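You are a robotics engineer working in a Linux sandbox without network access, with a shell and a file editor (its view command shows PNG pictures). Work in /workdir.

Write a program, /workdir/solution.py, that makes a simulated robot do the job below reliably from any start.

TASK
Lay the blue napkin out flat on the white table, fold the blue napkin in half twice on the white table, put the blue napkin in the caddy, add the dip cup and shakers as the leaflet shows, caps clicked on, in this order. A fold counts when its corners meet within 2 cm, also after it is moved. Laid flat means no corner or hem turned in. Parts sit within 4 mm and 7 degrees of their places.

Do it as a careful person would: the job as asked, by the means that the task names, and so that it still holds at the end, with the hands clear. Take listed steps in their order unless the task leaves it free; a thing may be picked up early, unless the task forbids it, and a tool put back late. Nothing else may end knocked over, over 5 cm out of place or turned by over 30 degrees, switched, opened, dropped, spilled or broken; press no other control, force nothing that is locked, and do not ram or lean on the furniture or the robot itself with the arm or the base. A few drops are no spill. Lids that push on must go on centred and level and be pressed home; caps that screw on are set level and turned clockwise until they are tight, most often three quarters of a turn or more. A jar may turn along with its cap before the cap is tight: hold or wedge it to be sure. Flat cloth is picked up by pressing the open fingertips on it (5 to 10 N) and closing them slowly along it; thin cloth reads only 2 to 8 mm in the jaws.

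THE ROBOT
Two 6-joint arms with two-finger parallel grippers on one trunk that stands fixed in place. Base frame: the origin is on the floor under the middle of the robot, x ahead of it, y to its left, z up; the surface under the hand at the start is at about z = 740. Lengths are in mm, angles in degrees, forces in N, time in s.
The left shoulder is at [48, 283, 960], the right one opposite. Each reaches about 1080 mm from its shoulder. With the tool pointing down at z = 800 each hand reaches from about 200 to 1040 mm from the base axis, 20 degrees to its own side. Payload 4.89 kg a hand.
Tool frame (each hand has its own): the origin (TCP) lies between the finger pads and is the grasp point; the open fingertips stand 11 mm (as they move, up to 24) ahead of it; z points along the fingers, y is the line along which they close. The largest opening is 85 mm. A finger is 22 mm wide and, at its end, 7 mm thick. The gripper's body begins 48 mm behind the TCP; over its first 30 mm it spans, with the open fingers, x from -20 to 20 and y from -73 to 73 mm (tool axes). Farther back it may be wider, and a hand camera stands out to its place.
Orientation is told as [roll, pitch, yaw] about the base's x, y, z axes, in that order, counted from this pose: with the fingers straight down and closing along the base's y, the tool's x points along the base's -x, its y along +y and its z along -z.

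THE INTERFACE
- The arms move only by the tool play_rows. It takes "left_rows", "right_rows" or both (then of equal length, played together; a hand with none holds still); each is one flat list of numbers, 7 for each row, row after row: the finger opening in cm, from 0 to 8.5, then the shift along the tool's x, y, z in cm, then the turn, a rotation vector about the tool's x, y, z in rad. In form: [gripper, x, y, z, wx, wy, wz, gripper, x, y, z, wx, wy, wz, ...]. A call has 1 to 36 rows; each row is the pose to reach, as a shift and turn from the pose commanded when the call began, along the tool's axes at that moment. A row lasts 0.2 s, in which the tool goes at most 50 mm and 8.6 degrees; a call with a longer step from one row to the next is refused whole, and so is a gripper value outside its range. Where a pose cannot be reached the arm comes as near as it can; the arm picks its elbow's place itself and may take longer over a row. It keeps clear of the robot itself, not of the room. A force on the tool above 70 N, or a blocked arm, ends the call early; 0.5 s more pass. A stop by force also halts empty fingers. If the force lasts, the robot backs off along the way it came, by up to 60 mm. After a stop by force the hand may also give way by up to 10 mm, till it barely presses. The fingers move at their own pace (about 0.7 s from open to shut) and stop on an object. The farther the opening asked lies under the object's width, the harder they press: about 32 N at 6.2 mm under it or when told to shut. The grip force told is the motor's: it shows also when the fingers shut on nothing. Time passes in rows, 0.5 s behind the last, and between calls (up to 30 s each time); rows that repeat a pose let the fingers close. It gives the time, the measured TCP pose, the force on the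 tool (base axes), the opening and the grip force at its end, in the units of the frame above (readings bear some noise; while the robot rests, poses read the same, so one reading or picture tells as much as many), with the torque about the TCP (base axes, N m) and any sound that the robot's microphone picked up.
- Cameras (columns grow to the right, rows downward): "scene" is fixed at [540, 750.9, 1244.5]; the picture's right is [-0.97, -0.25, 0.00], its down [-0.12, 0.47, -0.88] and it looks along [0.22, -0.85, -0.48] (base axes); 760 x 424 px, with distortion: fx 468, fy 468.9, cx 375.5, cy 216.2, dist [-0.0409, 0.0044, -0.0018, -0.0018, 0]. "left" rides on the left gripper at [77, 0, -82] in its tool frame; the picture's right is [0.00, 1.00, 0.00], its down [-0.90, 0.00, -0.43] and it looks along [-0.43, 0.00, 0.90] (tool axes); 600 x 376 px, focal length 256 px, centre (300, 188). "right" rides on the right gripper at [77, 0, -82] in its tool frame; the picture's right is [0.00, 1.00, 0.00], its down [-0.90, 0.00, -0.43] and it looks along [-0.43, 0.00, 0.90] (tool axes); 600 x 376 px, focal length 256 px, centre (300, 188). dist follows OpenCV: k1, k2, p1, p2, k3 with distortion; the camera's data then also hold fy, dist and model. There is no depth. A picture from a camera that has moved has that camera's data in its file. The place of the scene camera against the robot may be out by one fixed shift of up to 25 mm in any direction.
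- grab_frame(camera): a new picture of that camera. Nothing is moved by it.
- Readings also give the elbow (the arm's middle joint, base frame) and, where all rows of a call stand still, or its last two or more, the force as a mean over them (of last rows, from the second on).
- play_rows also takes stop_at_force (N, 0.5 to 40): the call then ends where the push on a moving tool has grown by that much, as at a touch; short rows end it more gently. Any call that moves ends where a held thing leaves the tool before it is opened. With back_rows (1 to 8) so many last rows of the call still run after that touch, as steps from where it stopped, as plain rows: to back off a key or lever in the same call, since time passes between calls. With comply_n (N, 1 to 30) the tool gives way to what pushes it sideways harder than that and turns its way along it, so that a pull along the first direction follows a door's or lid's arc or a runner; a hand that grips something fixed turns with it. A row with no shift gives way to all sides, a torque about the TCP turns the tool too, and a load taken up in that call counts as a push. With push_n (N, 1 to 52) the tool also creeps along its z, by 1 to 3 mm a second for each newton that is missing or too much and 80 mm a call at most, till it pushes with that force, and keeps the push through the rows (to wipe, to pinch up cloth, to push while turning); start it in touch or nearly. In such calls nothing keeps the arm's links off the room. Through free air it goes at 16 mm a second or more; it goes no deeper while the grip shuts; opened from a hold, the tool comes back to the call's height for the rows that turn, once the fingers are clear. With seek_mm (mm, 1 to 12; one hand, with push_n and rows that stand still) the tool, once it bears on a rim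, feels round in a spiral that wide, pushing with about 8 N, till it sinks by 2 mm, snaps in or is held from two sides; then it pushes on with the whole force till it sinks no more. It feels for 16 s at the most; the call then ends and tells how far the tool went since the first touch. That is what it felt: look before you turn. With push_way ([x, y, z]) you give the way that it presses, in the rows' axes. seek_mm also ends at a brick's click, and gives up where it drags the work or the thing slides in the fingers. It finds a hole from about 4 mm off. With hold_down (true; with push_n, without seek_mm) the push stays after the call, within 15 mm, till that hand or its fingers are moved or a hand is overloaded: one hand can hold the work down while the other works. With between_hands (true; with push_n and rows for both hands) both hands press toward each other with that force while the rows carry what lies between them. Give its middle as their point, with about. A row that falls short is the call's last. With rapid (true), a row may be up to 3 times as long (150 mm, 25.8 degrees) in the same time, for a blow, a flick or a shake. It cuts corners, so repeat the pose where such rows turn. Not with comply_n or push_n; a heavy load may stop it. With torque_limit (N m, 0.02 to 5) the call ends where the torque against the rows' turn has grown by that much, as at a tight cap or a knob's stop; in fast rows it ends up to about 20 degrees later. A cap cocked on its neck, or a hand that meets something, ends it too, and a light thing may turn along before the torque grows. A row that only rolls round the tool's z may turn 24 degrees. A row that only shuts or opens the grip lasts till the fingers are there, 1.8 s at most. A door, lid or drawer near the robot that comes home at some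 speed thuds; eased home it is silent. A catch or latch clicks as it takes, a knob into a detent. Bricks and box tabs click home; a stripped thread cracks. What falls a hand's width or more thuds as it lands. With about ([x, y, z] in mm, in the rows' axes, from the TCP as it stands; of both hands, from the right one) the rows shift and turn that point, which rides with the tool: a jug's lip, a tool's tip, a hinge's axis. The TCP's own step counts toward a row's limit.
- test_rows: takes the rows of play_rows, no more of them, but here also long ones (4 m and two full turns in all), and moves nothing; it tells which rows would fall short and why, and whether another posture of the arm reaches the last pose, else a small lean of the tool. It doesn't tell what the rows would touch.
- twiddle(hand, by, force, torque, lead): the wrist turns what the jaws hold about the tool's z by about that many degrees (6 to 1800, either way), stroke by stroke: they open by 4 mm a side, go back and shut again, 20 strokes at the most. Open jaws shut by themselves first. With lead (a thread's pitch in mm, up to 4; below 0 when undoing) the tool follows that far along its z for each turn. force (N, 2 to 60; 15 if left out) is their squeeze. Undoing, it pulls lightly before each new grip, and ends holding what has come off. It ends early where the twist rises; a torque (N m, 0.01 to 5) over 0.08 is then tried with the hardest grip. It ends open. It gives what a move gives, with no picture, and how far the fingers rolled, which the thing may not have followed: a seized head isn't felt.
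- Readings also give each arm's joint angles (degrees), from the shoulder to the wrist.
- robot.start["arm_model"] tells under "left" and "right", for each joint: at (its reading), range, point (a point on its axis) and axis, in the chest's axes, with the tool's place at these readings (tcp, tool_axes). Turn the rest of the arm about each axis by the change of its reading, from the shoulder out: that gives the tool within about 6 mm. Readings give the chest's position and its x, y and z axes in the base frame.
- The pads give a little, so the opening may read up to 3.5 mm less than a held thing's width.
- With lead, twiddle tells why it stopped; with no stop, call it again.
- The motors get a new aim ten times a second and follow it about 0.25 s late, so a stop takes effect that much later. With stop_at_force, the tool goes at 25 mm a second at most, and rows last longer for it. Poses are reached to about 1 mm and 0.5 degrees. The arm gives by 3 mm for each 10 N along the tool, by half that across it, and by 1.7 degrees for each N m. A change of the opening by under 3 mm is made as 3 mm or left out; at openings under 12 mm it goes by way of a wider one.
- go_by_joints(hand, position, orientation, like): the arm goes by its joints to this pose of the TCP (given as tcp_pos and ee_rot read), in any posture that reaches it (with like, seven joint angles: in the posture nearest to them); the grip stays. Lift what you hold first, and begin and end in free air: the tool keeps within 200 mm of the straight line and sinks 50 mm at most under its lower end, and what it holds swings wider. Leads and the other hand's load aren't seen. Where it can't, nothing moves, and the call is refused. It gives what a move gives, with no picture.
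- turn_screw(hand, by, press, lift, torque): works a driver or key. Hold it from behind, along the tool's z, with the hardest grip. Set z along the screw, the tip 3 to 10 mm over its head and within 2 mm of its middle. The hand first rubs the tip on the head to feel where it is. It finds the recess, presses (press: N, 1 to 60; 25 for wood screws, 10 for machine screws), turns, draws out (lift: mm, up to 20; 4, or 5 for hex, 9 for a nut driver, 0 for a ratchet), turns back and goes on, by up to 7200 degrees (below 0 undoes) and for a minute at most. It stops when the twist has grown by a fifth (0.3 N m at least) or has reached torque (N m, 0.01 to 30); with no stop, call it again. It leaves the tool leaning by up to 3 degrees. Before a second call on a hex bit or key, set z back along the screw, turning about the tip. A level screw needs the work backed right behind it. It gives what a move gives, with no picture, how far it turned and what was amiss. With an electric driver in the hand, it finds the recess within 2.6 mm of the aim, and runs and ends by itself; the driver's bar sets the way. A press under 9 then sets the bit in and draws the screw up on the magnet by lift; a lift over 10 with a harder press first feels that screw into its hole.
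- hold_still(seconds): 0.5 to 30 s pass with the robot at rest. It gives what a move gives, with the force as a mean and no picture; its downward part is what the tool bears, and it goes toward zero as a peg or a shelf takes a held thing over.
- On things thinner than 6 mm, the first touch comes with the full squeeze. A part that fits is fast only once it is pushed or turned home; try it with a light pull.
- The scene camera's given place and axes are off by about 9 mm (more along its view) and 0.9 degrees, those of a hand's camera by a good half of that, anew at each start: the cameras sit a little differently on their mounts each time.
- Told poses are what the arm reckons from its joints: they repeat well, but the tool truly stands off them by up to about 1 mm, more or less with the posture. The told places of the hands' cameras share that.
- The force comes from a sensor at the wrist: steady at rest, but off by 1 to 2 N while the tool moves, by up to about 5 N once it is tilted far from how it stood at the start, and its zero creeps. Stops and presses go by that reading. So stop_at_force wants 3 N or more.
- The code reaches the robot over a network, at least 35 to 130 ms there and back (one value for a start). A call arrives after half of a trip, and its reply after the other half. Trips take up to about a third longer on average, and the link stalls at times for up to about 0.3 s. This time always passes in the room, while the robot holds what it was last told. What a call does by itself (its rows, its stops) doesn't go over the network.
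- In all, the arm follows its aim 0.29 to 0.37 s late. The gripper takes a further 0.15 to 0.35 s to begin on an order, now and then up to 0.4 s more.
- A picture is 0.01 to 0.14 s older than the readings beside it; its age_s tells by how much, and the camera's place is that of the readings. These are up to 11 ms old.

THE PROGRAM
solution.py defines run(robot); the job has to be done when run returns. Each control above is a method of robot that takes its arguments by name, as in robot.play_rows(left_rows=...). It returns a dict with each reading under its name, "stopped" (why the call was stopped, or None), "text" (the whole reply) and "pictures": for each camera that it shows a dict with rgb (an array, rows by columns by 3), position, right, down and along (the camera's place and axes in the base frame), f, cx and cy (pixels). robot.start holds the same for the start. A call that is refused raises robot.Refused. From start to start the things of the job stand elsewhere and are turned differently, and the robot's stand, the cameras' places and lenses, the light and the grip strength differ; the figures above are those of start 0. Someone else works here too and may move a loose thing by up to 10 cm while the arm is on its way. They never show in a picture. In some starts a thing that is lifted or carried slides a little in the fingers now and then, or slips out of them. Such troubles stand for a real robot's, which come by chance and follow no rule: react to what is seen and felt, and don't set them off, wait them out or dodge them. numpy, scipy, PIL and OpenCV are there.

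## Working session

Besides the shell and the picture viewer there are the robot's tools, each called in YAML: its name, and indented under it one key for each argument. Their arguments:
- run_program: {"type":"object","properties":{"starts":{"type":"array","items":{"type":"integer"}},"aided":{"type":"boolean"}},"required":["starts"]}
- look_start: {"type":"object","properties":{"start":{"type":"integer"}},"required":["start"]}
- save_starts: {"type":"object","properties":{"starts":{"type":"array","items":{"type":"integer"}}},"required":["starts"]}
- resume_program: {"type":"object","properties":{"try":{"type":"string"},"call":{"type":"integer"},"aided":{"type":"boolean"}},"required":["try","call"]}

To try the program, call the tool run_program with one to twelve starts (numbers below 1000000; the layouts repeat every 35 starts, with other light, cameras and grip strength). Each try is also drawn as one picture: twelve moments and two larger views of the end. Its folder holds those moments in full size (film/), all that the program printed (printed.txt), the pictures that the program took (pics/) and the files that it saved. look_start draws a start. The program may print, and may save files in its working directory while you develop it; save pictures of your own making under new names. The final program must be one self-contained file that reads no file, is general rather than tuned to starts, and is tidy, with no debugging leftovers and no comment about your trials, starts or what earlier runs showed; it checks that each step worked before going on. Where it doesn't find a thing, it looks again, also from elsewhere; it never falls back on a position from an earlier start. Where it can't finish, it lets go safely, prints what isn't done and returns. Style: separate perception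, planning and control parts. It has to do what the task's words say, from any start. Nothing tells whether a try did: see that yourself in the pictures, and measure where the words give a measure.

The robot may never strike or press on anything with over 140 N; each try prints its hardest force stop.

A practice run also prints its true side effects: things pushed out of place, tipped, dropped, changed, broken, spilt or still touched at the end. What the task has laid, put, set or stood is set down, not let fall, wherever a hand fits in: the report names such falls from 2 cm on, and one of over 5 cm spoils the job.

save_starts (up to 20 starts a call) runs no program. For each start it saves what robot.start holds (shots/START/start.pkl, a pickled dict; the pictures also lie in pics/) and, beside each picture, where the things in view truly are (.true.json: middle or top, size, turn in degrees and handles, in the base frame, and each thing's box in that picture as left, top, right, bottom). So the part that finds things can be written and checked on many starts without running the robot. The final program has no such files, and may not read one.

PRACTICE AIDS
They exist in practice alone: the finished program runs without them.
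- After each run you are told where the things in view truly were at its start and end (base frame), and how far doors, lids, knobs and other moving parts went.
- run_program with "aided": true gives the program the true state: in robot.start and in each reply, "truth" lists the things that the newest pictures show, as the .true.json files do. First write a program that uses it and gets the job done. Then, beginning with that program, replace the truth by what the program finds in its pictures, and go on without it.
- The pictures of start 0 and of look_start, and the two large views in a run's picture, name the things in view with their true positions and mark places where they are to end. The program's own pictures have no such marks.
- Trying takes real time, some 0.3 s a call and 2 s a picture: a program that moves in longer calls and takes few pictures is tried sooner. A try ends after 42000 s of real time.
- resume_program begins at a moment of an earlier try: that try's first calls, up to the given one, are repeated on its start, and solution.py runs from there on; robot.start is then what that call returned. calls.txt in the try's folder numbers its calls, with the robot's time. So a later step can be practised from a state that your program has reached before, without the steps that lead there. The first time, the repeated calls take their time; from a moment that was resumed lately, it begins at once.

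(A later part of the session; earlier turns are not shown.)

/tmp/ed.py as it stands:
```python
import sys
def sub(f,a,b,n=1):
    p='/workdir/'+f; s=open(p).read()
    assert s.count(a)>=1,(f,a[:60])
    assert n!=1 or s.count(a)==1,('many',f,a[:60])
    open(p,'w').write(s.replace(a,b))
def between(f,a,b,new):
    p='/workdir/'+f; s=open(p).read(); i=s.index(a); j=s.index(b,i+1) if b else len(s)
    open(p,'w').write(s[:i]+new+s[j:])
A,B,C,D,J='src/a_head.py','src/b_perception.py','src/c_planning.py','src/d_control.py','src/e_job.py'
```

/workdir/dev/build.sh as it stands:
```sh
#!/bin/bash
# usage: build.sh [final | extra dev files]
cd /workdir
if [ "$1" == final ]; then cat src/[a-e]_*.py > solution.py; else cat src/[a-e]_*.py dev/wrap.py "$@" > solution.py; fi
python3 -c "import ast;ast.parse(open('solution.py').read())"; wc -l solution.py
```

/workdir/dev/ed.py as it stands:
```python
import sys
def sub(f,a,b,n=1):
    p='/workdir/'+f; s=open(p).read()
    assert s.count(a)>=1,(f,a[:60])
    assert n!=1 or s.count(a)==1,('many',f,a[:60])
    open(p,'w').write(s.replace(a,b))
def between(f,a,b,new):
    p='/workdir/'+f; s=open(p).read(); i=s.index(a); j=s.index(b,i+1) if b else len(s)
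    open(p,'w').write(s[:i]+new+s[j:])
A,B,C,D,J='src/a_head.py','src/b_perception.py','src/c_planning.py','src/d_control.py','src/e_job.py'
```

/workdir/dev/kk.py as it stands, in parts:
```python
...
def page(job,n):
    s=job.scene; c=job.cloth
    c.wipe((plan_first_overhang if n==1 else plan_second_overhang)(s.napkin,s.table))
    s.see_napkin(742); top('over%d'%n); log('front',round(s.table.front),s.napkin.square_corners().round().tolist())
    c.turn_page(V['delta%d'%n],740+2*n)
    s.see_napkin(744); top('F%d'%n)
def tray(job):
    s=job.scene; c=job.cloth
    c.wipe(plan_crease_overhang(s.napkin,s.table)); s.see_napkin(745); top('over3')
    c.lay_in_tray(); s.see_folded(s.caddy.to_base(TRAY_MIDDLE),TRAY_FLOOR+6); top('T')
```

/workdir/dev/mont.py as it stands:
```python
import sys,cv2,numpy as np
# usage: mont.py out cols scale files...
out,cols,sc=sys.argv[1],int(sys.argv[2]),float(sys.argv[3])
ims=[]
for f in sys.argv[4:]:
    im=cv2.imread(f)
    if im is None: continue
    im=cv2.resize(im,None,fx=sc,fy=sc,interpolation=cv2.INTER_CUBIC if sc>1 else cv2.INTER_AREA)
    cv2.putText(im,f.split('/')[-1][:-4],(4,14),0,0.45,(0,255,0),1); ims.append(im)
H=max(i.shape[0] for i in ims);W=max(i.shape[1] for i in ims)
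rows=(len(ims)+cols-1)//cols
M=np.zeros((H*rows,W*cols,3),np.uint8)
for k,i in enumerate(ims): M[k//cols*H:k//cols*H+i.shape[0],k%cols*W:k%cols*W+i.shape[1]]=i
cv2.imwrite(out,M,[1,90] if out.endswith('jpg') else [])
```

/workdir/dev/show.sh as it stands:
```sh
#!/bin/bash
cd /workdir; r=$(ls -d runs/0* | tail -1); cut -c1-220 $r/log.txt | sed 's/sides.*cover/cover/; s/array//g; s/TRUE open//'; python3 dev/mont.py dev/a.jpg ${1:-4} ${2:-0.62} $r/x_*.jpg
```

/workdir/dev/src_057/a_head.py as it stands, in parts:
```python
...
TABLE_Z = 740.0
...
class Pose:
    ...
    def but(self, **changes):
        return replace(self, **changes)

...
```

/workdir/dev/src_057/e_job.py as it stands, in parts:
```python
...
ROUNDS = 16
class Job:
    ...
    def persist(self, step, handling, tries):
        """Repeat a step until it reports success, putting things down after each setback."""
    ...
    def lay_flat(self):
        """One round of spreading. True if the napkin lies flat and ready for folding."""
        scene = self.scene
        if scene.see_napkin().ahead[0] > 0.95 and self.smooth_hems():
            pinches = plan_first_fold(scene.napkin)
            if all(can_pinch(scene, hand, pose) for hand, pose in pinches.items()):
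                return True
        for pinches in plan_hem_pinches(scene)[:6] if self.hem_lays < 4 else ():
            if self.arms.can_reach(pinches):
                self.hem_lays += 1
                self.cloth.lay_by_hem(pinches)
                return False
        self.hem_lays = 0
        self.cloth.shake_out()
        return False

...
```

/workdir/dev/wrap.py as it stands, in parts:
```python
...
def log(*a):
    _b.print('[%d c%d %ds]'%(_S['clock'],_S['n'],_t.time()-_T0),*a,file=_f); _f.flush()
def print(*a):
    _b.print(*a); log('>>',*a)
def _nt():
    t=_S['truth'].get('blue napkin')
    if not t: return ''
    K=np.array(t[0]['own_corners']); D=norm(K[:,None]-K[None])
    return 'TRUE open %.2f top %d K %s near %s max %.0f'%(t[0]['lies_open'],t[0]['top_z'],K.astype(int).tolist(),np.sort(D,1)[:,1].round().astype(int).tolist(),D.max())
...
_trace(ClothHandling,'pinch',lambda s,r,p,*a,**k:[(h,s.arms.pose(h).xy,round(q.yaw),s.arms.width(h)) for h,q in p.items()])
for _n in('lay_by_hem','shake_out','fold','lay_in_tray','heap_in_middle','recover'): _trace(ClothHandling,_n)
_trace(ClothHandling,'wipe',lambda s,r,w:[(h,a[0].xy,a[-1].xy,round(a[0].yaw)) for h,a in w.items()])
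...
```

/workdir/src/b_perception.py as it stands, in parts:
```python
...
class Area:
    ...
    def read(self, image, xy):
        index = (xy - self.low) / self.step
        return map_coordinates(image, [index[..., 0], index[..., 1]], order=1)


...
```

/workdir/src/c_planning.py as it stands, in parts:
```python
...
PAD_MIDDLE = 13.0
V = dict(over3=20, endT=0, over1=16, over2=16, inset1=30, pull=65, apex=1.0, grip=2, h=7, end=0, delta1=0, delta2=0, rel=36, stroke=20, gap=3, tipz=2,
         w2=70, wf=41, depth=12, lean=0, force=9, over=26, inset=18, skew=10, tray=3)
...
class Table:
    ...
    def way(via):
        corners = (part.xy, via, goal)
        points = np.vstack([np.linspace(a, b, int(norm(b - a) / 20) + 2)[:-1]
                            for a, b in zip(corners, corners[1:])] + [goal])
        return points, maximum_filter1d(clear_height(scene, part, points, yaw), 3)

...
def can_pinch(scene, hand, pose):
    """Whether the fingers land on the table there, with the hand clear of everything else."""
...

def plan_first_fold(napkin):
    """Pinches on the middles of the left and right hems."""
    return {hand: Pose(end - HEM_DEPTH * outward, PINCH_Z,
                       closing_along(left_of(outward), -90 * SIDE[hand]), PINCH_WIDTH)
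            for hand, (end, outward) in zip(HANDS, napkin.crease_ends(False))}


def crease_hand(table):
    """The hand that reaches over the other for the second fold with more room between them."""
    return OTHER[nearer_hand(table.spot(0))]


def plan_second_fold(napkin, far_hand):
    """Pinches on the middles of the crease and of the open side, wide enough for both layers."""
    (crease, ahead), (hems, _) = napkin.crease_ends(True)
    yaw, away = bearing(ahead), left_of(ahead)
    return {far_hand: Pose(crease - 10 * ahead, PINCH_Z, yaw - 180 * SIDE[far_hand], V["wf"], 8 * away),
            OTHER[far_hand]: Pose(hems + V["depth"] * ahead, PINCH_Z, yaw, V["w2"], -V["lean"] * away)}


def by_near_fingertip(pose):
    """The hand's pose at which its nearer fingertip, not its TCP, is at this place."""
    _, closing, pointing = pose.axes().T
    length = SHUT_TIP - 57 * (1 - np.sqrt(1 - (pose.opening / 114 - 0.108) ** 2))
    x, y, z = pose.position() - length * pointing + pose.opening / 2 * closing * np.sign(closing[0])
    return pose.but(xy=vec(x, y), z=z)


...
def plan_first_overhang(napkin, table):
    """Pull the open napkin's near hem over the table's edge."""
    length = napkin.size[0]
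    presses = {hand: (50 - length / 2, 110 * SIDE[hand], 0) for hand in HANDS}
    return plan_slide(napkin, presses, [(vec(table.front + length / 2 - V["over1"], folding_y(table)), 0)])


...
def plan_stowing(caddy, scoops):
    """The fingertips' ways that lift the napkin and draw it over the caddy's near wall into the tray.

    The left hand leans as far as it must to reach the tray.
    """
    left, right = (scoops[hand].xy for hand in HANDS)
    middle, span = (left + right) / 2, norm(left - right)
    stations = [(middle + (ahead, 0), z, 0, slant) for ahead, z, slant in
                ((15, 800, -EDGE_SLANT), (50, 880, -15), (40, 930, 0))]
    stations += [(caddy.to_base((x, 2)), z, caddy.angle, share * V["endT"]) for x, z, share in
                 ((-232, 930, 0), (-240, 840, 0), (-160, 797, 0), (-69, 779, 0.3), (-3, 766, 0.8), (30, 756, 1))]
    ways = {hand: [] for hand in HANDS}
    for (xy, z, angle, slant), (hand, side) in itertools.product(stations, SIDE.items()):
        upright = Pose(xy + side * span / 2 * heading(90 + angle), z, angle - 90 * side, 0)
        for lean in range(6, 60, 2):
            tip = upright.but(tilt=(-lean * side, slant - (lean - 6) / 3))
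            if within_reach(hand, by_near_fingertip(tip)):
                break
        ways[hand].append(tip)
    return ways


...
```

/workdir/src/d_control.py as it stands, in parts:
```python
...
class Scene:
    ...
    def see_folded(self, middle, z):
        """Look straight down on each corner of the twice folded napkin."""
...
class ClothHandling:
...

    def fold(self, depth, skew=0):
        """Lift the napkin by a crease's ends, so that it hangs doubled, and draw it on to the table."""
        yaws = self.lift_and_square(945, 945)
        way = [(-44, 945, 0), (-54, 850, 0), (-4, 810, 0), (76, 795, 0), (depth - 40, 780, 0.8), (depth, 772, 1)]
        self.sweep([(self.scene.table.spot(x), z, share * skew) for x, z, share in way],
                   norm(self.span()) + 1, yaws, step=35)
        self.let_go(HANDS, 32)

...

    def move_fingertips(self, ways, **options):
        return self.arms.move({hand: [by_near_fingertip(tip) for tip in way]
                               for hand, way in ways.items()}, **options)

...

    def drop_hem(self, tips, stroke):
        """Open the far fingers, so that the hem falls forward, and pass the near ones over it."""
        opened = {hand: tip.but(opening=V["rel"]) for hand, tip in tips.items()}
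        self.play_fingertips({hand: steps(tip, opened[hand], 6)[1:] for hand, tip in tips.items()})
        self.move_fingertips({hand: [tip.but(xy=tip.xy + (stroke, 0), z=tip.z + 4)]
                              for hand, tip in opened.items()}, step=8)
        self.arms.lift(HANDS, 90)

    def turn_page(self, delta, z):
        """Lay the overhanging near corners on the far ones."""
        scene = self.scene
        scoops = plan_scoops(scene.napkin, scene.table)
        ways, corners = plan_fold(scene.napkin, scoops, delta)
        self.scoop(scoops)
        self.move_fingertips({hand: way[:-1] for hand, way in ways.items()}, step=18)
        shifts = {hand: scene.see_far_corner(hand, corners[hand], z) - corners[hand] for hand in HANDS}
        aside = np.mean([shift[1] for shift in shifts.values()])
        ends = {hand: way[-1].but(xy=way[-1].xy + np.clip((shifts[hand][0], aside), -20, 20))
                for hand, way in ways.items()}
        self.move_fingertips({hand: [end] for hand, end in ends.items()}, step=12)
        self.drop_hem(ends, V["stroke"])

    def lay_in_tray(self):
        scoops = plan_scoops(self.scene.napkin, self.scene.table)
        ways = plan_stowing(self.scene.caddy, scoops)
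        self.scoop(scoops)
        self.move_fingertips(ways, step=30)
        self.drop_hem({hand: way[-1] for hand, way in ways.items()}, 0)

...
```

```bash
cd /workdir; dev/show.sh 5 0.6
```

```text
[280 c4 5s] napkin [682.  -58.9] size [337.2 334. ] ang 1 cover 0.975  0.98 top 752 K [[848, 108, 748], [520, 102, 741], [519, -226, 741], [852, -218, 747]] near [326, 328, 328, 3
[296 c11 24s] wipe ('left', ([561.9,  49.6]), ([538.4,  98.1]), 1) ('right', ([ 564.9, -170.4]), ([ 538.4, -121.9]), 1)
[303 c16 29s] napkin [656.1 -16.1] size [334.2 333.5] ang -1 cover 0.973  0.98 top 752 K [[828, 147, 748], [498, 149, 736], [490, -177, 738], [819, -183, 747]] near [330, 326, 326
[307 c17 31s] front 504 [[493.0, -177.0], [819.0, -186.0], [825.0, 145.0], [493.0, 153.0]]
[320 c21 48s] tips [([501.4, 123. ]), ([ 501.4, -147.4])]
[320 c22 49s] grip [1.6, 1.6] [[827, 147, 748], [494, 147, 740], [491, -176, 748], [819, -183, 747]]
[326 c24 71s] see_far_corner left [760.  144.7] [763.  150.7] [[762, 152, 748], [683, 142, 815], [679, -183, 819], [761, -177, 747]]
[326 c25 72s] see_far_corner right [ 753.9 -186.3] [ 761.9 -179.3] [[762, 152, 748], [683, 142, 815], [679, -183, 819], [761, -177, 747]]
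[328 c26 82s] tips [(([754.5, 120.9]), ([0, 0])), (([ 747.4, -149.5]), ([0, 0]))]
[328 c27 83s] end [1.6, 1.6] [[767, 152, 745], [750, 147, 754], [752, -177, 758], [761, -177, 747]]
[328 c28 83s] end [1.6, 1.6] [[767, 152, 745], [750, 147, 754], [752, -177, 758], [761, -177, 747]]
[343 c36 99s] napkin [687.7 -17.2] size [166.4 341.1] ang 0 cover 0.487  0.50 top 753 K [[768, 153, 745], [756, 146, 753], [768, -180, 747], [772, -177, 746]] near [16, 16, 5, 5] 
[363 c43 138s] wipe ('left', ([687.1,  87.8]), ([764. , -11.9]), -90) ('right', ([ 688.2, -122.2]), ([554. , -11.9]), 90)
[373 c48 145s] napkin [660.4  -9.2] size [338.8 169. ] ang 1 cover 0.494  0.51 top 754 K [[832, -85, 744], [824, -76, 754], [496, -94, 748], [499, -98, 746]] near [16, 16, 5, 5] m
[377 c49 148s] front 504 [[497.0, -98.0], [830.0, -88.0], [826.0, 75.0], [491.0, 67.0]]
[390 c53 169s] tips [([501.4,  37.3]), ([501.4, -67.7])]
[390 c54 169s] grip [2.3, 2.0] [[829, -84, 744], [820, -74, 754], [496, -93, 751], [496, -98, 746]]
[396 c56 195s] see_far_corner left [760.9  75.4] [753.9  79.4] [[766, -84, 745], [755, -74, 753], [701, -87, 814], [700, -92, 811]]
[396 c57 196s] see_far_corner right [764.5 -88.3] [757.5 -83.3] [[766, -84, 745], [755, -74, 753], [701, -87, 815], [700, -92, 812]]
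[398 c58 207s] tips [(([749.3,  50.5]), ([-6,  0])), (([756.6, -54.5]), ([6, 0]))]
[398 c59 208s] end [2.0, 2.0] [[769, -86, 740], [764, -82, 741], [762, -80, 756], [757, -85, 755]]
[398 c60 209s] end [2.0, 2.0] [[769, -86, 740], [764, -82, 741], [762, -80, 756], [757, -85, 755]]
[413 c68 233s] napkin [690.9   0.7] size [169.1 170.1] ang -1 cover 0.247  0.26 top 761 K [[769, -86, 742], [764, -83, 743], [773, -80, 743], [771, -84, 748]] near [6, 6, 7, 7] ma
[430 c75 268s] wipe ('right', ([670.9,   1. ]), ([549. , -11.9]), -1)
[440 c80 274s] napkin [564.9 -10.8] size [169. 167.] ang 0 cover 0.250  0.26 top 761 K [[650, -96, 741], [644, -93, 744], [653, -90, 744], [650, -95, 748]] near [7, 7, 7, 7] max 9
[457 c85 308s] tips [([501.4,  42.7]), ([501.4, -64.3])]
[457 c86 309s] grip [3.2, 3.6] [[646, -97, 741], [640, -94, 744], [647, -90, 745], [643, -95, 748]]
[467 c88 378s] tips [(([ 720.3, -359.3]), ([-30.,  -8.])), (([ 720.5, -466.3]), ([6., 0.]))]
[467 c89 379s] end [2.9, 4.0] [[577, -495, 748], [582, -491, 746], [579, -487, 747], [584, -493, 746]]
[467 c90 381s] end [2.9, 4.0] [[577, -495, 748], [582, -491, 746], [579, -487, 747], [584, -493, 746]]
[472 c93 402s] lay_in_tray
[486 c102 412s] napkin [ 679.9 -409.8] size [167.6 165.1] ang -1 cover 0.237  0.25 top 765 K [[592, -493, 748], [596, -489, 746], [593, -486, 747], [599, -491, 746]] near [6, 4, 4
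[486 c102 413s] END  0.25 top 765 K [[592, -493, 748], [596, -489, 746], [593, -486, 747], [599, -491, 746]] near [6, 4, 4, 4] max 8
```

View /workdir/dev/a.jpg

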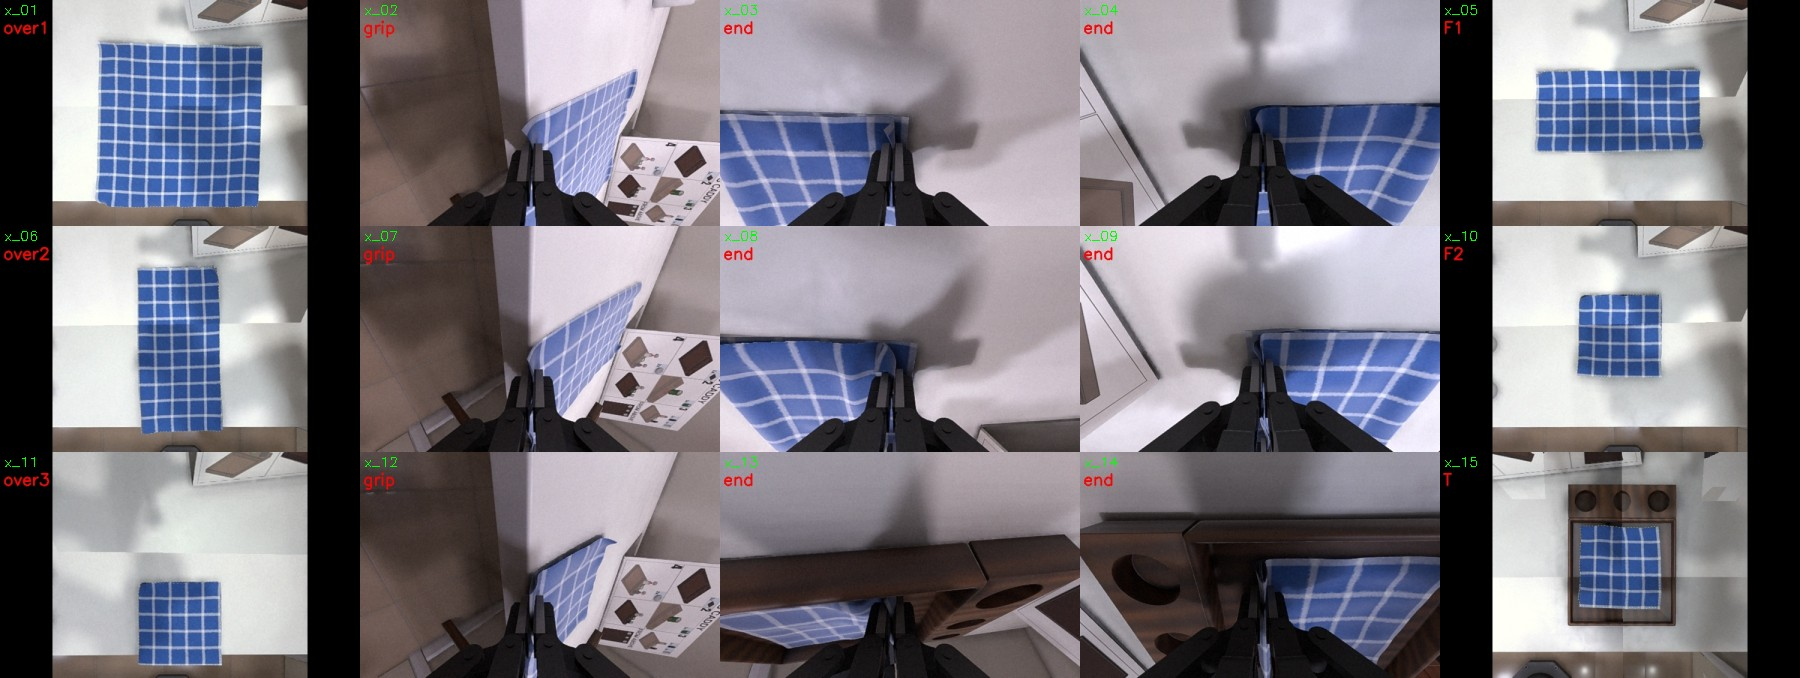

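```bash
cd /workdir; cat > /tmp/e.py <<'E'
exec(open('/workdir/dev/ed.py').read())
sub(C,'''(-3, 766, 0.8), (30, 756, 1))''','''(-8, 766, 0.8), (24, 756, 1))''')
sub(C,'''delta1=0, delta2=0''','''delta1=3, delta2=6''')
between(C,'''def plan_first_fold(''','''def crease_hand(''','')
between(C,'''def plan_second_fold(''','''def by_near_fingertip(''','')
between(D,'''    def fold(self, depth''','''    def move_fingertips(''','')
sub(D,'''    def drop_hem(self, tips, stroke):''','''    def drop_hem(self, tips, opening, stroke):''')
sub(D,'''tip.but(opening=V["rel"])''','''tip.but(opening=opening)''')
sub(D,'''self.drop_hem(ends, V["stroke"])''','''self.drop_hem(ends, V["rel"], V["stroke"])''')
sub(D,'''ways.items()}, 0)''','''ways.items()}, 24, 0)''')
sub(J,'''            pinches = plan_first_fold(scene.napkin)
            if all(can_pinch(scene, hand, pose) for hand, pose in pinches.items()):
''','''            slides = plan_first_overhang(scene.napkin, scene.table)
            if all(can_pinch(scene, hand, way[0]) for hand, way in slides.items()):
''')
s=open('/workdir/dev/wrap.py').read()
s=s.replace("'shake_out','fold',","'shake_out','turn_page',")
open('/workdir/dev/wrap.py','w').write(s)
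E
python3 /tmp/e.py
cat > dev/v8.py <<'E'
def stage(tag): log('STAGE',tag,_nt())
def _fs(self):
    s=self.scene; c=self.cloth
    self.persist(self.lay_flat,c,ROUNDS); stage('flat')
    page(self,1); stage('F1'); page(self,2)
    s.see_folded(s.napkin.middle,TABLE_Z+6); stage('F2')
    tray(self); stage('T')
    s.napkin=None
    return True
Job.fold_and_stow=_fs
E
dev/build.sh dev/kk.py dev/v8.py
```

```text
1964 solution.py
```

run_program:
  starts: [100,101,102,103,104,105,106,107,109,110,111,121]
  aided: true

```text
start 100: the program ran to its end; ended at 1125 s after 520 calls; force stops 0; side effects: none; picture: runs/061_start100/film.png
truly, at the start (base frame, mm): blue napkin middle [856.0, 215.0, 757.0], its own corners [[769.0, 270.0, 741.0], [764.0, 172.0, 749.0], [953.0, 227.0, 741.0], [931.0, 311.0, 741.0]], 23% lying open; white table top [820.0, -55.0, 740.0], turned 0.0 degrees; caddy top [657.0, -365.0, 745.0], turned -90.0 degrees; salt shaker middle [676.0, 42.0, 775.0], turned -88.0 degrees; pepper shaker middle [656.0, 410.0, 775.0], turned -115.0 degrees; dip cup middle [564.0, 221.0, 762.0], turned 8.0 degrees; shaker cap middle [714.0, 309.0, 748.0], turned 143.0 degrees; shaker cap middle [612.0, 140.0, 748.0], turned 12.0 degrees; caddy middle [689.0, -365.0, 754.0], turned -90.0 degrees; caddy leaflet middle [975.0, -102.0, 873.0], turned -82.0 degrees
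truly, at the end (base frame, mm): blue napkin middle [649.0, -359.0, 749.0], its own corners [[544.0, -403.0, 779.0], [575.0, -444.0, 750.0], [589.0, -451.0, 746.0], [565.0, -409.0, 762.0]], 28% lying open; white table top [820.0, -55.0, 740.0], turned 0.0 degrees; caddy top [654.0, -365.0, 745.0], turned -90.0 degrees; salt shaker middle [795.0, -291.0, 783.0], turned -88.0 degrees; pepper shaker middle [795.0, -440.0, 783.0], turned -103.0 degrees; dip cup middle [794.0, -367.0, 770.0], turned 14.0 degrees; shaker cap middle [795.0, -291.0, 816.0], turned 140.0 degrees; shaker cap middle [795.0, -440.0, 816.0], turned 8.0 degrees; caddy middle [686.0, -365.0, 754.0], turned -90.0 degrees
done: the napkin folded in the caddy
done: the dip cup seated
done: the salt shaker seated
done: the pepper shaker seated
done: the cap on the salt shaker
done: the cap on the pepper shaker

start 101: the program ran to its end; ended at 1336 s after 575 calls; force stops 0; side effects: none; picture: runs/061_start101/film.png
truly, at the start (base frame, mm): blue napkin middle [849.0, 117.0, 756.0], its own corners [[755.0, 172.0, 741.0], [761.0, 80.0, 756.0], [922.0, 51.0, 741.0], [872.0, 218.0, 741.0]], 26% lying open; white table top [820.0, -155.0, 740.0], turned 0.0 degrees; caddy top [657.0, -465.0, 745.0], turned -90.0 degrees; salt shaker middle [695.0, 255.0, 775.0], turned -107.0 degrees; pepper shaker middle [687.0, 183.0, 775.0], turned 160.0 degrees; dip cup middle [695.0, -22.0, 762.0], turned -18.0 degrees; shaker cap middle [574.0, 228.0, 748.0], turned 27.0 degrees; shaker cap middle [640.0, 91.0, 748.0], turned -9.0 degrees; caddy middle [689.0, -465.0, 754.0], turned -90.0 degrees
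truly, at the end (base frame, mm): blue napkin middle [662.0, -459.0, 748.0], its own corners [[581.0, -540.0, 746.0], [580.0, -531.0, 748.0], [580.0, -530.0, 749.0], [579.0, -539.0, 746.0]], 27% lying open; white table top [820.0, -155.0, 740.0], turned 0.0 degrees; caddy top [656.0, -464.0, 745.0], turned -90.0 degrees; salt shaker middle [797.0, -391.0, 783.0], turned -107.0 degrees; pepper shaker middle [796.0, -538.0, 783.0], turned 165.0 degrees; dip cup middle [797.0, -464.0, 770.0], turned -20.0 degrees; shaker cap middle [574.0, 228.0, 748.0], turned 27.0 degrees; shaker cap middle [790.0, 254.0, 748.0], turned -8.0 degrees; caddy middle [688.0, -464.0, 754.0], turned -90.0 degrees
done: the napkin folded in the caddy
done: the dip cup seated
done: the salt shaker seated
trying again: the pepper shaker is not seen in its place
trying again: the pepper shaker was not found
trying again: the pepper shaker was not found
trying again: the pepper shaker was not found
trying again: the pepper shaker was not found
stopped: 5 tries were not enough for the pepper shaker seated. Not done: the pepper shaker seated, the cap on the salt shaker, the cap on the pepper shaker

start 102: the program ran to its end; ended at 962 s after 469 calls; force stops 0; side effects: none; picture: runs/061_start102/film.png
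truly, at the start (base frame, mm): blue napkin middle [845.0, 236.0, 759.0], its own corners [[761.0, 290.0, 741.0], [733.0, 201.0, 750.0], [912.0, 183.0, 741.0], [893.0, 331.0, 741.0]], 24% lying open; white table top [820.0, -55.0, 740.0], turned 0.0 degrees; caddy top [657.0, -365.0, 745.0], turned -90.0 degrees; salt shaker middle [575.0, 215.0, 775.0], turned -52.0 degrees; pepper shaker middle [559.0, 335.0, 775.0], turned -168.0 degrees; dip cup middle [604.0, 139.0, 762.0], turned 154.0 degrees; shaker cap middle [692.0, 187.0, 748.0], turned -78.0 degrees; shaker cap middle [638.0, 431.0, 748.0], turned -155.0 degrees; caddy middle [689.0, -365.0, 754.0], turned -90.0 degrees; caddy leaflet middle [963.0, -95.0, 873.0], turned -86.0 degrees
truly, at the end (base frame, mm): blue napkin middle [656.0, -369.0, 748.0], its own corners [[573.0, -447.0, 747.0], [576.0, -449.0, 747.0], [578.0, -449.0, 754.0], [580.0, -446.0, 746.0]], 26% lying open; caddy top [655.0, -369.0, 745.0], turned -92.0 degrees; salt shaker middle [798.0, -301.0, 783.0], turned -65.0 degrees; pepper shaker middle [792.0, -449.0, 783.0], turned -166.0 degrees; dip cup middle [795.0, -374.0, 770.0], turned 152.0 degrees; shaker cap middle [798.0, -301.0, 816.0], turned -77.0 degrees; shaker cap middle [792.0, -449.0, 816.0], turned -156.0 degrees; caddy middle [687.0, -371.0, 754.0], turned -92.0 degrees
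trying again: the salt shaker is no longer where it was seen
done: the napkin folded in the caddy
done: the dip cup seated
done: the salt shaker seated
done: the pepper shaker seated
done: the cap on the salt shaker
done: the cap on the pepper shaker

start 103: the program ran to its end; ended at 1504 s after 694 calls; force stops 0; side effects: none; picture: runs/061_start103/film.png
truly, at the start (base frame, mm): blue napkin middle [853.0, 256.0, 759.0], its own corners [[758.0, 303.0, 741.0], [763.0, 209.0, 747.0], [891.0, 307.0, 773.0], [908.0, 357.0, 741.0]], 19% lying open; white table top [820.0, -55.0, 740.0], turned 0.0 degrees; caddy top [657.0, -365.0, 745.0], turned -90.0 degrees; salt shaker middle [569.0, 280.0, 775.0], turned 154.0 degrees; pepper shaker middle [745.0, 329.0, 775.0], turned -38.0 degrees; dip cup middle [653.0, 452.0, 762.0], turned 21.0 degrees; shaker cap middle [561.0, 101.0, 748.0], turned 101.0 degrees; shaker cap middle [666.0, 188.0, 748.0], turned 103.0 degrees; caddy middle [689.0, -365.0, 754.0], turned -90.0 degrees; caddy leaflet middle [987.0, -107.0, 873.0], turned -87.0 degrees
truly, at the end (base frame, mm): blue napkin middle [656.0, -367.0, 748.0], its own corners [[578.0, -447.0, 749.0], [576.0, -444.0, 746.0], [579.0, -450.0, 755.0], [578.0, -451.0, 754.0]], 26% lying open; white table top [820.0, -55.0, 740.0], turned 0.0 degrees; caddy top [657.0, -365.0, 745.0], turned -90.0 degrees; salt shaker middle [797.0, -291.0, 783.0], turned 154.0 degrees; pepper shaker middle [798.0, -439.0, 783.0], turned -22.0 degrees; dip cup middle [797.0, -366.0, 770.0], turned 22.0 degrees; shaker cap middle [798.0, -439.0, 816.0], turned 102.0 degrees; shaker cap middle [797.0, -291.0, 816.0], turned 103.0 degrees; caddy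 middle [689.0, -365.0, 754.0], turned -90.0 degrees
done: the napkin folded in the caddy
done: the dip cup seated
done: the salt shaker seated
done: the pepper shaker seated
done: the cap on the salt shaker
done: the cap on the pepper shaker

start 104: the program ran to its end; ended at 2680 s after 1190 calls; force stops 0; side effects: none; picture: runs/061_start104/film.png
truly, at the start (base frame, mm): blue napkin middle [846.0, 382.0, 759.0], its own corners [[720.0, 398.0, 741.0], [763.0, 318.0, 766.0], [948.0, 364.0, 741.0], [846.0, 492.0, 741.0]], 29% lying open; white table top [820.0, 45.0, 740.0], turned 0.0 degrees; caddy top [657.0, -265.0, 745.0], turned -90.0 degrees; salt shaker middle [564.0, 271.0, 775.0], turned -88.0 degrees; pepper shaker middle [557.0, 454.0, 775.0], turned -64.0 degrees; dip cup middle [651.0, 345.0, 762.0], turned -50.0 degrees; shaker cap middle [693.0, 542.0, 748.0], turned 9.0 degrees; shaker cap middle [747.0, 413.0, 748.0], turned -114.0 degrees; caddy middle [689.0, -265.0, 754.0], turned -90.0 degrees; caddy leaflet middle [983.0, -90.0, 873.0], turned -80.0 degrees
truly, at the end (base frame, mm): blue napkin middle [657.0, 40.0, 743.0], its own corners [[504.0, 144.0, 753.0], [829.0, 123.0, 743.0], [803.0, 111.0, 757.0], [493.0, 84.0, 733.0]], 54% lying open; white table top [820.0, 45.0, 740.0], turned 0.0 degrees; caddy top [657.0, -265.0, 745.0], turned -90.0 degrees; salt shaker middle [597.0, 550.0, 775.0], turned -88.0 degrees; pepper shaker middle [557.0, 454.0, 775.0], turned -64.0 degrees; dip cup middle [645.0, 417.0, 762.0], turned -51.0 degrees; shaker cap middle [693.0, 542.0, 748.0], turned 9.0 degrees; shaker cap middle [731.0, 431.0, 748.0], turned -143.0 degrees; caddy middle [689.0, -265.0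, 754.0], turned -90.0 degrees
trying again: a hand fell short of its way
trying again: a hand fell short of its way
trying again: the fingers took no cloth at the table's edge
trying again: a hand fell short of its way
trying again: the fingers took no cloth at the table's edge
stopped: 5 tries were not enough for the napkin folded in the caddy. Not done: the napkin folded in the caddy, the dip cup seated, the salt shaker seated, the pepper shaker seated, the cap on the salt shaker, the cap on the pepper shaker

start 105: the program ran to its end; ended at 1172 s after 531 calls; force stops 0; side effects: none; picture: runs/061_start105/film.png
truly, at the start (base frame, mm): blue napkin middle [830.0, 210.0, 758.0], its own corners [[736.0, 257.0, 741.0], [730.0, 156.0, 755.0], [926.0, 158.0, 741.0], [888.0, 310.0, 741.0]], 26% lying open; white table top [820.0, -55.0, 740.0], turned 0.0 degrees; caddy top [657.0, -365.0, 745.0], turned -90.0 degrees; salt shaker middle [685.0, 131.0, 775.0], turned -175.0 degrees; pepper shaker middle [832.0, 334.0, 775.0], turned -172.0 degrees; dip cup middle [674.0, 42.0, 762.0], turned -76.0 degrees; shaker cap middle [569.0, 213.0, 748.0], turned 74.0 degrees; shaker cap middle [610.0, 312.0, 748.0], turned -175.0 degrees; caddy middle [689.0, -365.0, 754.0], turned -90.0 degrees; caddy leaflet middle [988.0, -125.0, 873.0], turned -98.0 degrees
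truly, at the end (base frame, mm): blue napkin middle [653.0, -363.0, 748.0], its own corners [[573.0, -446.0, 748.0], [575.0, -434.0, 750.0], [572.0, -439.0, 751.0], [573.0, -443.0, 746.0]], 26% lying open; white table top [820.0, -55.0, 740.0], turned 0.0 degrees; caddy top [649.0, -368.0, 745.0], turned -90.0 degrees; salt shaker middle [788.0, -293.0, 783.0], turned -168.0 degrees; pepper shaker middle [790.0, -443.0, 783.0], turned -176.0 degrees; dip cup middle [790.0, -369.0, 770.0], turned -75.0 degrees; shaker cap middle [549.0, 389.0, 748.0], turned 74.0 degrees; shaker cap middle [610.0, 312.0, 748.0], turned -175.0 degrees; caddy middle [681.0, -368.0, 754.0], turned -90.0 degrees
done: the napkin folded in the caddy
done: the dip cup seated
done: the salt shaker seated
trying again: the pepper shaker is no longer where it was seen
trying again: the pepper shaker is not seen in its place
trying again: the pepper shaker was not found
trying again: the pepper shaker was not found
trying again: the pepper shaker was not found
stopped: 5 tries were not enough for the pepper shaker seated. Not done: the pepper shaker seated, the cap on the salt shaker, the cap on the pepper shaker

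start 106: the program ran to its end; ended at 1133 s after 500 calls; force stops 0; side effects: none; picture: runs/061_start106/film.png
truly, at the start (base frame, mm): blue napkin middle [853.0, 216.0, 759.0], its own corners [[776.0, 277.0, 741.0], [765.0, 182.0, 750.0], [962.0, 191.0, 740.0], [926.0, 299.0, 741.0]], 26% lying open; white table top [820.0, -55.0, 740.0], turned 0.0 degrees; caddy top [657.0, -365.0, 745.0], turned -90.0 degrees; salt shaker middle [682.0, 108.0, 775.0], turned 131.0 degrees; pepper shaker middle [728.0, 316.0, 775.0], turned 37.0 degrees; dip cup middle [650.0, 433.0, 762.0], turned -139.0 degrees; shaker cap middle [815.0, 425.0, 748.0], turned 132.0 degrees; shaker cap middle [568.0, 144.0, 748.0], turned 160.0 degrees; caddy middle [689.0, -365.0, 754.0], turned -90.0 degrees
truly, at the end (base frame, mm): blue napkin middle [656.0, -364.0, 747.0], its own corners [[573.0, -442.0, 747.0], [577.0, -441.0, 748.0], [576.0, -444.0, 750.0], [574.0, -441.0, 746.0]], 25% lying open; white table top [820.0, -55.0, 740.0], turned 0.0 degrees; caddy top [660.0, -366.0, 745.0], turned -91.0 degrees; salt shaker middle [549.0, 414.0, 775.0], turned 131.0 degrees; pepper shaker middle [728.0, 316.0, 775.0], turned 37.0 degrees; dip cup middle [801.0, -344.0, 786.0], turned 179.0 degrees; shaker cap middle [815.0, 425.0, 748.0], turned 132.0 degrees; shaker cap middle [573.0, 318.0, 748.0], turned 160.0 degrees; caddy middle [692.0, -367.0, 754.0], turned -91.0 degrees
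done: the napkin folded in the caddy
trying again: the dip cup is not in the fingers
trying again: the dip cup is not seen in its place
trying again: the dip cup was not found
trying again: the dip cup was not found
trying again: the dip cup was not found
stopped: 5 tries were not enough for the dip cup seated. Not done: the dip cup seated, the salt shaker seated, the pepper shaker seated, the cap on the salt shaker, the cap on the pepper shaker

start 107: the program ran to its end; ended at 1277 s after 550 calls; force stops 0; side effects: none; picture: runs/061_start107/film.png
truly, at the start (base frame, mm): blue napkin middle [868.0, 221.0, 757.0], its own corners [[763.0, 277.0, 741.0], [793.0, 165.0, 759.0], [965.0, 184.0, 741.0], [921.0, 322.0, 741.0]], 23% lying open; white table top [820.0, -55.0, 740.0], turned 0.0 degrees; caddy top [657.0, -365.0, 745.0], turned -90.0 degrees; salt shaker middle [717.0, 418.0, 775.0], turned -77.0 degrees; pepper shaker middle [587.0, 121.0, 775.0], turned 119.0 degrees; dip cup middle [563.0, 305.0, 762.0], turned -79.0 degrees; shaker cap middle [681.0, 334.0, 748.0], turned 22.0 degrees; shaker cap middle [766.0, 302.0, 748.0], turned 172.0 degrees; caddy middle [689.0, -365.0, 754.0], turned -90.0 degrees; caddy leaflet middle [962.0, -108.0, 873.0], turned -90.0 degrees
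truly, at the end (base frame, mm): blue napkin middle [655.0, -365.0, 748.0], its own corners [[574.0, -444.0, 747.0], [574.0, -440.0, 746.0], [576.0, -448.0, 748.0], [575.0, -447.0, 747.0]], 26% lying open; white table top [820.0, -55.0, 740.0], turned 0.0 degrees; caddy top [657.0, -365.0, 745.0], turned -90.0 degrees; salt shaker middle [796.0, -291.0, 783.0], turned -77.0 degrees; pepper shaker middle [798.0, -440.0, 783.0], turned 118.0 degrees; dip cup middle [797.0, -365.0, 770.0], turned -80.0 degrees; shaker cap middle [681.0, 334.0, 748.0], turned 22.0 degrees; shaker cap middle [766.0, 302.0, 748.0], turned 172.0 degrees; caddy middle [689.0, -365.0, 754.0], turned -90.0 degrees
done: the napkin folded in the caddy
done: the dip cup seated
done: the salt shaker seated
trying again: the pepper shaker is not seen in its place
trying again: the pepper shaker was not found
trying again: the pepper shaker was not found
trying again: the pepper shaker was not found
trying again: the pepper shaker was not found
stopped: 5 tries were not enough for the pepper shaker seated. Not done: the pepper shaker seated, the cap on the salt shaker, the cap on the pepper shaker

start 109: the program ran to its end; ended at 946 s after 455 calls; force stops 0; side effects: none; picture: runs/061_start109/film.png
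truly, at the start (base frame, mm): blue napkin middle [769.0, 245.0, 760.0], its own corners [[667.0, 291.0, 741.0], [673.0, 195.0, 748.0], [815.0, 308.0, 775.0], [853.0, 332.0, 741.0]], 21% lying open; white table top [820.0, -55.0, 740.0], turned 0.0 degrees; caddy top [657.0, -365.0, 745.0], turned -90.0 degrees; salt shaker middle [583.0, 75.0, 775.0], turned 165.0 degrees; pepper shaker middle [588.0, 328.0, 775.0], turned 148.0 degrees; dip cup middle [655.0, 320.0, 762.0], turned -180.0 degrees; shaker cap middle [732.0, 464.0, 748.0], turned -46.0 degrees; shaker cap middle [730.0, 302.0, 748.0], turned 9.0 degrees; caddy middle [689.0, -365.0, 754.0], turned -90.0 degrees; caddy leaflet middle [997.0, -128.0, 873.0], turned -90.0 degrees
truly, at the end (base frame, mm): blue napkin middle [653.0, -367.0, 748.0], its own corners [[573.0, -451.0, 749.0], [575.0, -448.0, 749.0], [572.0, -444.0, 749.0], [575.0, -445.0, 748.0]], 26% lying open; white table top [820.0, -55.0, 740.0], turned 0.0 degrees; caddy top [657.0, -365.0, 745.0], turned -90.0 degrees; salt shaker middle [797.0, -291.0, 783.0], turned 164.0 degrees; pepper shaker middle [797.0, -440.0, 783.0], turned 149.0 degrees; dip cup middle [797.0, -366.0, 770.0], turned -180.0 degrees; shaker cap middle [797.0, -440.0, 816.0], turned -45.0 degrees; shaker cap middle [797.0, -291.0, 816.0], turned 20.0 degrees; caddy middle [689.0, -365.0, 754.0], turned -90.0 degrees
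done: the napkin folded in the caddy
done: the dip cup seated
done: the salt shaker seated
done: the pepper shaker seated
done: the cap on the salt shaker
done: the cap on the pepper shaker

start 110: the program ran to its end; ended at 1330 s after 588 calls; force stops 0; side effects: none; picture: runs/061_start110/film.png
truly, at the start (base frame, mm): blue napkin middle [845.0, 195.0, 759.0], its own corners [[778.0, 222.0, 741.0], [757.0, 139.0, 755.0], [910.0, 252.0, 776.0], [819.0, 252.0, 741.0]], 20% lying open; white table top [820.0, -105.0, 740.0], turned 0.0 degrees; caddy top [657.0, -415.0, 745.0], turned -90.0 degrees; salt shaker middle [585.0, 295.0, 775.0], turned 124.0 degrees; pepper shaker middle [657.0, 178.0, 775.0], turned 159.0 degrees; dip cup middle [568.0, 129.0, 762.0], turned 31.0 degrees; shaker cap middle [746.0, 319.0, 748.0], turned 68.0 degrees; shaker cap middle [668.0, 301.0, 748.0], turned -167.0 degrees; caddy leaflet middle [954.0, -236.0, 873.0], turned -93.0 degrees; caddy middle [689.0, -415.0, 754.0], turned -90.0 degrees
truly, at the end (base frame, mm): blue napkin middle [664.0, -415.0, 748.0], its own corners [[579.0, -486.0, 746.0], [578.0, -488.0, 747.0], [579.0, -495.0, 747.0], [580.0, -487.0, 746.0]], 26% lying open; white table top [820.0, -105.0, 740.0], turned 0.0 degrees; caddy top [660.0, -416.0, 745.0], turned -92.0 degrees; salt shaker middle [802.0, -347.0, 783.0], turned 125.0 degrees; pepper shaker middle [797.0, -495.0, 783.0], turned 160.0 degrees; dip cup middle [801.0, -421.0, 770.0], turned 38.0 degrees; shaker cap middle [746.0, 319.0, 748.0], turned 68.0 degrees; shaker cap middle [668.0, 301.0, 748.0], turned -167.0 degrees; caddy middle [692.0, -417.0, 754.0], turned -92.0 degrees
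done: the napkin folded in the caddy
trying again: the dip cup is not in the fingers
done: the dip cup seated
done: the salt shaker seated
trying again: the pepper shaker is not seen in its place
trying again: the pepper shaker was not found
trying again: the pepper shaker was not found
trying again: the pepper shaker was not found
trying again: the pepper shaker was not found
stopped: 5 tries were not enough for the pepper shaker seated. Not done: the pepper shaker seated, the cap on the salt shaker, the cap on the pepper shaker

start 111: the program ran to its end; ended at 1307 s after 579 calls; force stops 0; side effects: none; picture: runs/061_start111/film.png
truly, at the start (base frame, mm): blue napkin middle [883.0, 245.0, 757.0], its own corners [[799.0, 280.0, 741.0], [804.0, 189.0, 755.0], [992.0, 223.0, 741.0], [925.0, 349.0, 741.0]], 23% lying open; white table top [820.0, -55.0, 740.0], turned 0.0 degrees; caddy top [657.0, -365.0, 745.0], turned -90.0 degrees; salt shaker middle [640.0, 305.0, 775.0], turned 58.0 degrees; pepper shaker middle [625.0, 385.0, 775.0], turned 33.0 degrees; dip cup middle [728.0, 316.0, 762.0], turned 123.0 degrees; shaker cap middle [590.0, 135.0, 748.0], turned -1.0 degrees; shaker cap middle [760.0, 431.0, 748.0], turned -66.0 degrees; caddy middle [689.0, -365.0, 754.0], turned -90.0 degrees
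truly, at the end (base frame, mm): blue napkin middle [661.0, -366.0, 747.0], its own corners [[578.0, -443.0, 747.0], [581.0, -439.0, 749.0], [580.0, -442.0, 749.0], [578.0, -446.0, 746.0]], 26% lying open; white table top [820.0, -55.0, 740.0], turned 0.0 degrees; caddy top [657.0, -365.0, 745.0], turned -90.0 degrees; salt shaker middle [798.0, -292.0, 783.0], turned 58.0 degrees; pepper shaker middle [796.0, -441.0, 783.0], turned 31.0 degrees; dip cup middle [796.0, -367.0, 770.0], turned 120.0 degrees; shaker cap middle [547.0, 329.0, 748.0], turned -2.0 degrees; shaker cap middle [760.0, 431.0, 748.0], turned -66.0 degrees; caddy middle [689.0, -365.0, 754.0], turned -90.0 degrees
done: the napkin folded in the caddy
trying again: the dip cup is not in the fingers
done: the dip cup seated
done: the salt shaker seated
trying again: the pepper shaker is not seen in its place
trying again: the pepper shaker was not found
trying again: the pepper shaker was not found
trying again: the pepper shaker was not found
trying again: the pepper shaker was not found
stopped: 5 tries were not enough for the pepper shaker seated. Not done: the pepper shaker seated, the cap on the salt shaker, the cap on the pepper shaker

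start 121: the program ran to its end; ended at 1113 s after 527 calls; force stops 0; side effects: none; picture: runs/061_start121/film.png
truly, at the start (base frame, mm): blue napkin middle [798.0, 276.0, 760.0], its own corners [[702.0, 318.0, 741.0], [736.0, 210.0, 742.0], [832.0, 316.0, 781.0], [831.0, 375.0, 741.0]], 21% lying open; white table top [820.0, -5.0, 740.0], turned 0.0 degrees; caddy top [657.0, -315.0, 745.0], turned -90.0 degrees; salt shaker middle [629.0, 223.0, 775.0], turned -9.0 degrees; pepper shaker middle [655.0, 430.0, 775.0], turned -70.0 degrees; dip cup middle [880.0, 410.0, 762.0], turned 117.0 degrees; shaker cap middle [656.0, 329.0, 748.0], turned 29.0 degrees; shaker cap middle [727.0, 389.0, 748.0], turned 155.0 degrees; caddy middle [689.0, -315.0, 754.0], turned -90.0 degrees; caddy leaflet middle [955.0, -138.0, 873.0], turned -91.0 degrees
truly, at the end (base frame, mm): blue napkin middle [658.0, -313.0, 748.0], its own corners [[578.0, -231.0, 747.0], [579.0, -232.0, 748.0], [577.0, -230.0, 749.0], [586.0, -230.0, 746.0]], 26% lying open; white table top [820.0, -5.0, 740.0], turned 0.0 degrees; caddy top [658.0, -316.0, 745.0], turned -90.0 degrees; salt shaker middle [799.0, -242.0, 783.0], turned -11.0 degrees; pepper shaker middle [799.0, -391.0, 783.0], turned -67.0 degrees; dip cup middle [798.0, -316.0, 770.0], turned 123.0 degrees; shaker cap middle [799.0, -242.0, 816.0], turned 27.0 degrees; shaker cap middle [799.0, -391.0, 816.0], turned 156.0 degrees; caddy middle [690.0, -316.0, 754.0], turned -90.0 degrees
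done: the napkin folded in the caddy
done: the dip cup seated
done: the salt shaker seated
done: the pepper shaker seated
trying again: stopped in row 9 (left hand): the held thing left the tool; the commanded pose is now the measured one
done: the cap on the salt shaker
done: the cap on the pepper shaker
```

```bash
cd /workdir; cat > dev/st.py <<'E'
import sys,glob,re
import numpy as np
for d in sorted(glob.glob('/workdir/runs/%s_*'%sys.argv[1])):
    out=[]
    for l in open(d+'/log.txt'):
        m=re.match(r'\[(\d+) c(\d+) (\d+)s\] STAGE (\w+) TRUE open ([\d.]+) top (\d+) K (\[.*\]\]) near (\[.*\]) max (\d+)',l)
        if m:
            t=m.group(4); near=eval(m.group(8))
            out.append('%s@%s/%ss %s'%(t,m.group(2),m.group(3),m.group(5)+'/'+m.group(6) if t=='flat' else sorted(near)[::2] if t=='F1' else m.group(9)))
        elif '>> trying' in l: out.append('!'+l.split('again: ')[1][:14].strip())
        elif 'END' in l: out.append('END '+l.split()[2])
    print(d.split('start')[-1],' | '.join(out))
E
python3 dev/st.py 061; grep -h "note:" runs/061_*/log.txt | sed 's/^\[[^]]*\]//; s/[0-9.]\+/N/g' | sort | uniq -c | sort -rn | head -20
```

```text
100 flat@236/1056s 0.99/753 | F1@269/1169s [7, 16] | F2@310/1305s 25 | T@344/1465s 74 | END 1796s]
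101 flat@173/631s 0.97/755 | F1@208/790s [5, 6] | F2@249/1010s 15 | T@282/1184s 10 | !the pepper sha | !the pepper sha | !the pepper sha | !the pepper sha | !the pepper sha | END 2573s]
102 !the salt shake | flat@183/680s 0.98/752 | F1@216/816s [6, 8] | F2@256/1017s 12 | T@289/1191s 9 | END 1494s]
103 flat@410/1730s 0.98/756 | F1@443/1836s [1, 16] | F2@484/1990s 17 | T@519/2163s 11 | END 2488s]
104 flat@199/770s 0.97/754 | F1@231/913s [2, 14] | F2@271/1063s 11 | !a hand fell sh | flat@531/2372s 0.97/753 | F1@564/2484s [23, 25] | F2@604/2630s 35 | !a hand fell sh | flat@783/3636s 0.98/749 | F1@816/3806s [5, 12] | !the fingers to | flat@935/4771s 0.97/754 | F1@969/4912s [6, 21] | F2@1009/5089s 26 | !a hand fell sh | flat@1135/5934s 0.98/753 | F1@1168/6036s [28, 59] | !the fingers to | END 6128s]
105 flat@149/545s 0.98/753 | F1@182/678s [2, 8] | F2@223/887s 17 | T@255/1077s 13 | !the pepper sha | !the pepper sha | !the pepper sha | !the pepper sha | !the pepper sha | END 2268s]
106 flat@171/700s 0.98/753 | F1@206/843s [3, 13] | F2@247/1049s 17 | T@280/1217s 6 | !the dip cup is | !the dip cup is | !the dip cup wa | !the dip cup wa | !the dip cup wa | END 2306s]
107 flat@142/657s 0.96/753 | F1@177/798s [4, 10] | F2@219/1001s 22 | T@252/1178s 8 | !the pepper sha | !the pepper sha | !the pepper sha | !the pepper sha | !the pepper sha | END 2579s]
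109 flat@154/709s 0.98/753 | F1@190/875s [2, 4] | F2@230/1049s 13 | T@263/1215s 7 | END 1499s]
110 flat@159/628s 0.98/753 | F1@193/763s [1, 10] | F2@235/971s 9 | T@267/1143s 10 | !the dip cup is | !the pepper sha | !the pepper sha | !the pepper sha | !the pepper sha | !the pepper sha | END 2597s]
111 flat@129/548s 0.98/753 | F1@163/691s [1, 2] | F2@204/896s 14 | T@238/1094s 8 | !the dip cup is | !the pepper sha | !the pepper sha | !the pepper sha | !the pepper sha | !the pepper sha | END 2539s]
121 flat@226/831s 1.00/752 | F1@260/984s [3, 23] | F2@301/1156s 17 | T@334/1324s 9 | !stopped in row | END 1659s]
     10     note: play_rows heard: snap
      6     note: play_rows the right tool went since the first touch: [N, -N, -N]
      6     note: play_rows stopped in row N (right hand): it sank and bears again, or is held from two sides; the commanded pose is now the measured one
      5     note: play_rows the right tool went since the first touch: [-N, -N, -N]
      4     note: play_rows stopped in row N (right hand): the held thing left the tool; the commanded pose is now the measured one
      4     note: play_rows stopped in row N (left hand): the held thing left the tool; the commanded pose is now the measured one
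      3     note: play_rows left hand out of reach, approached as far as the arm can: row N (row N: the arm would meet the other arm; short by N mm and N degrees)
      2     note: play_rows the right tool went since the first touch: [N, N, -N]
      2     note: play_rows the right tool went since the first touch: [-N, N, -N]
```

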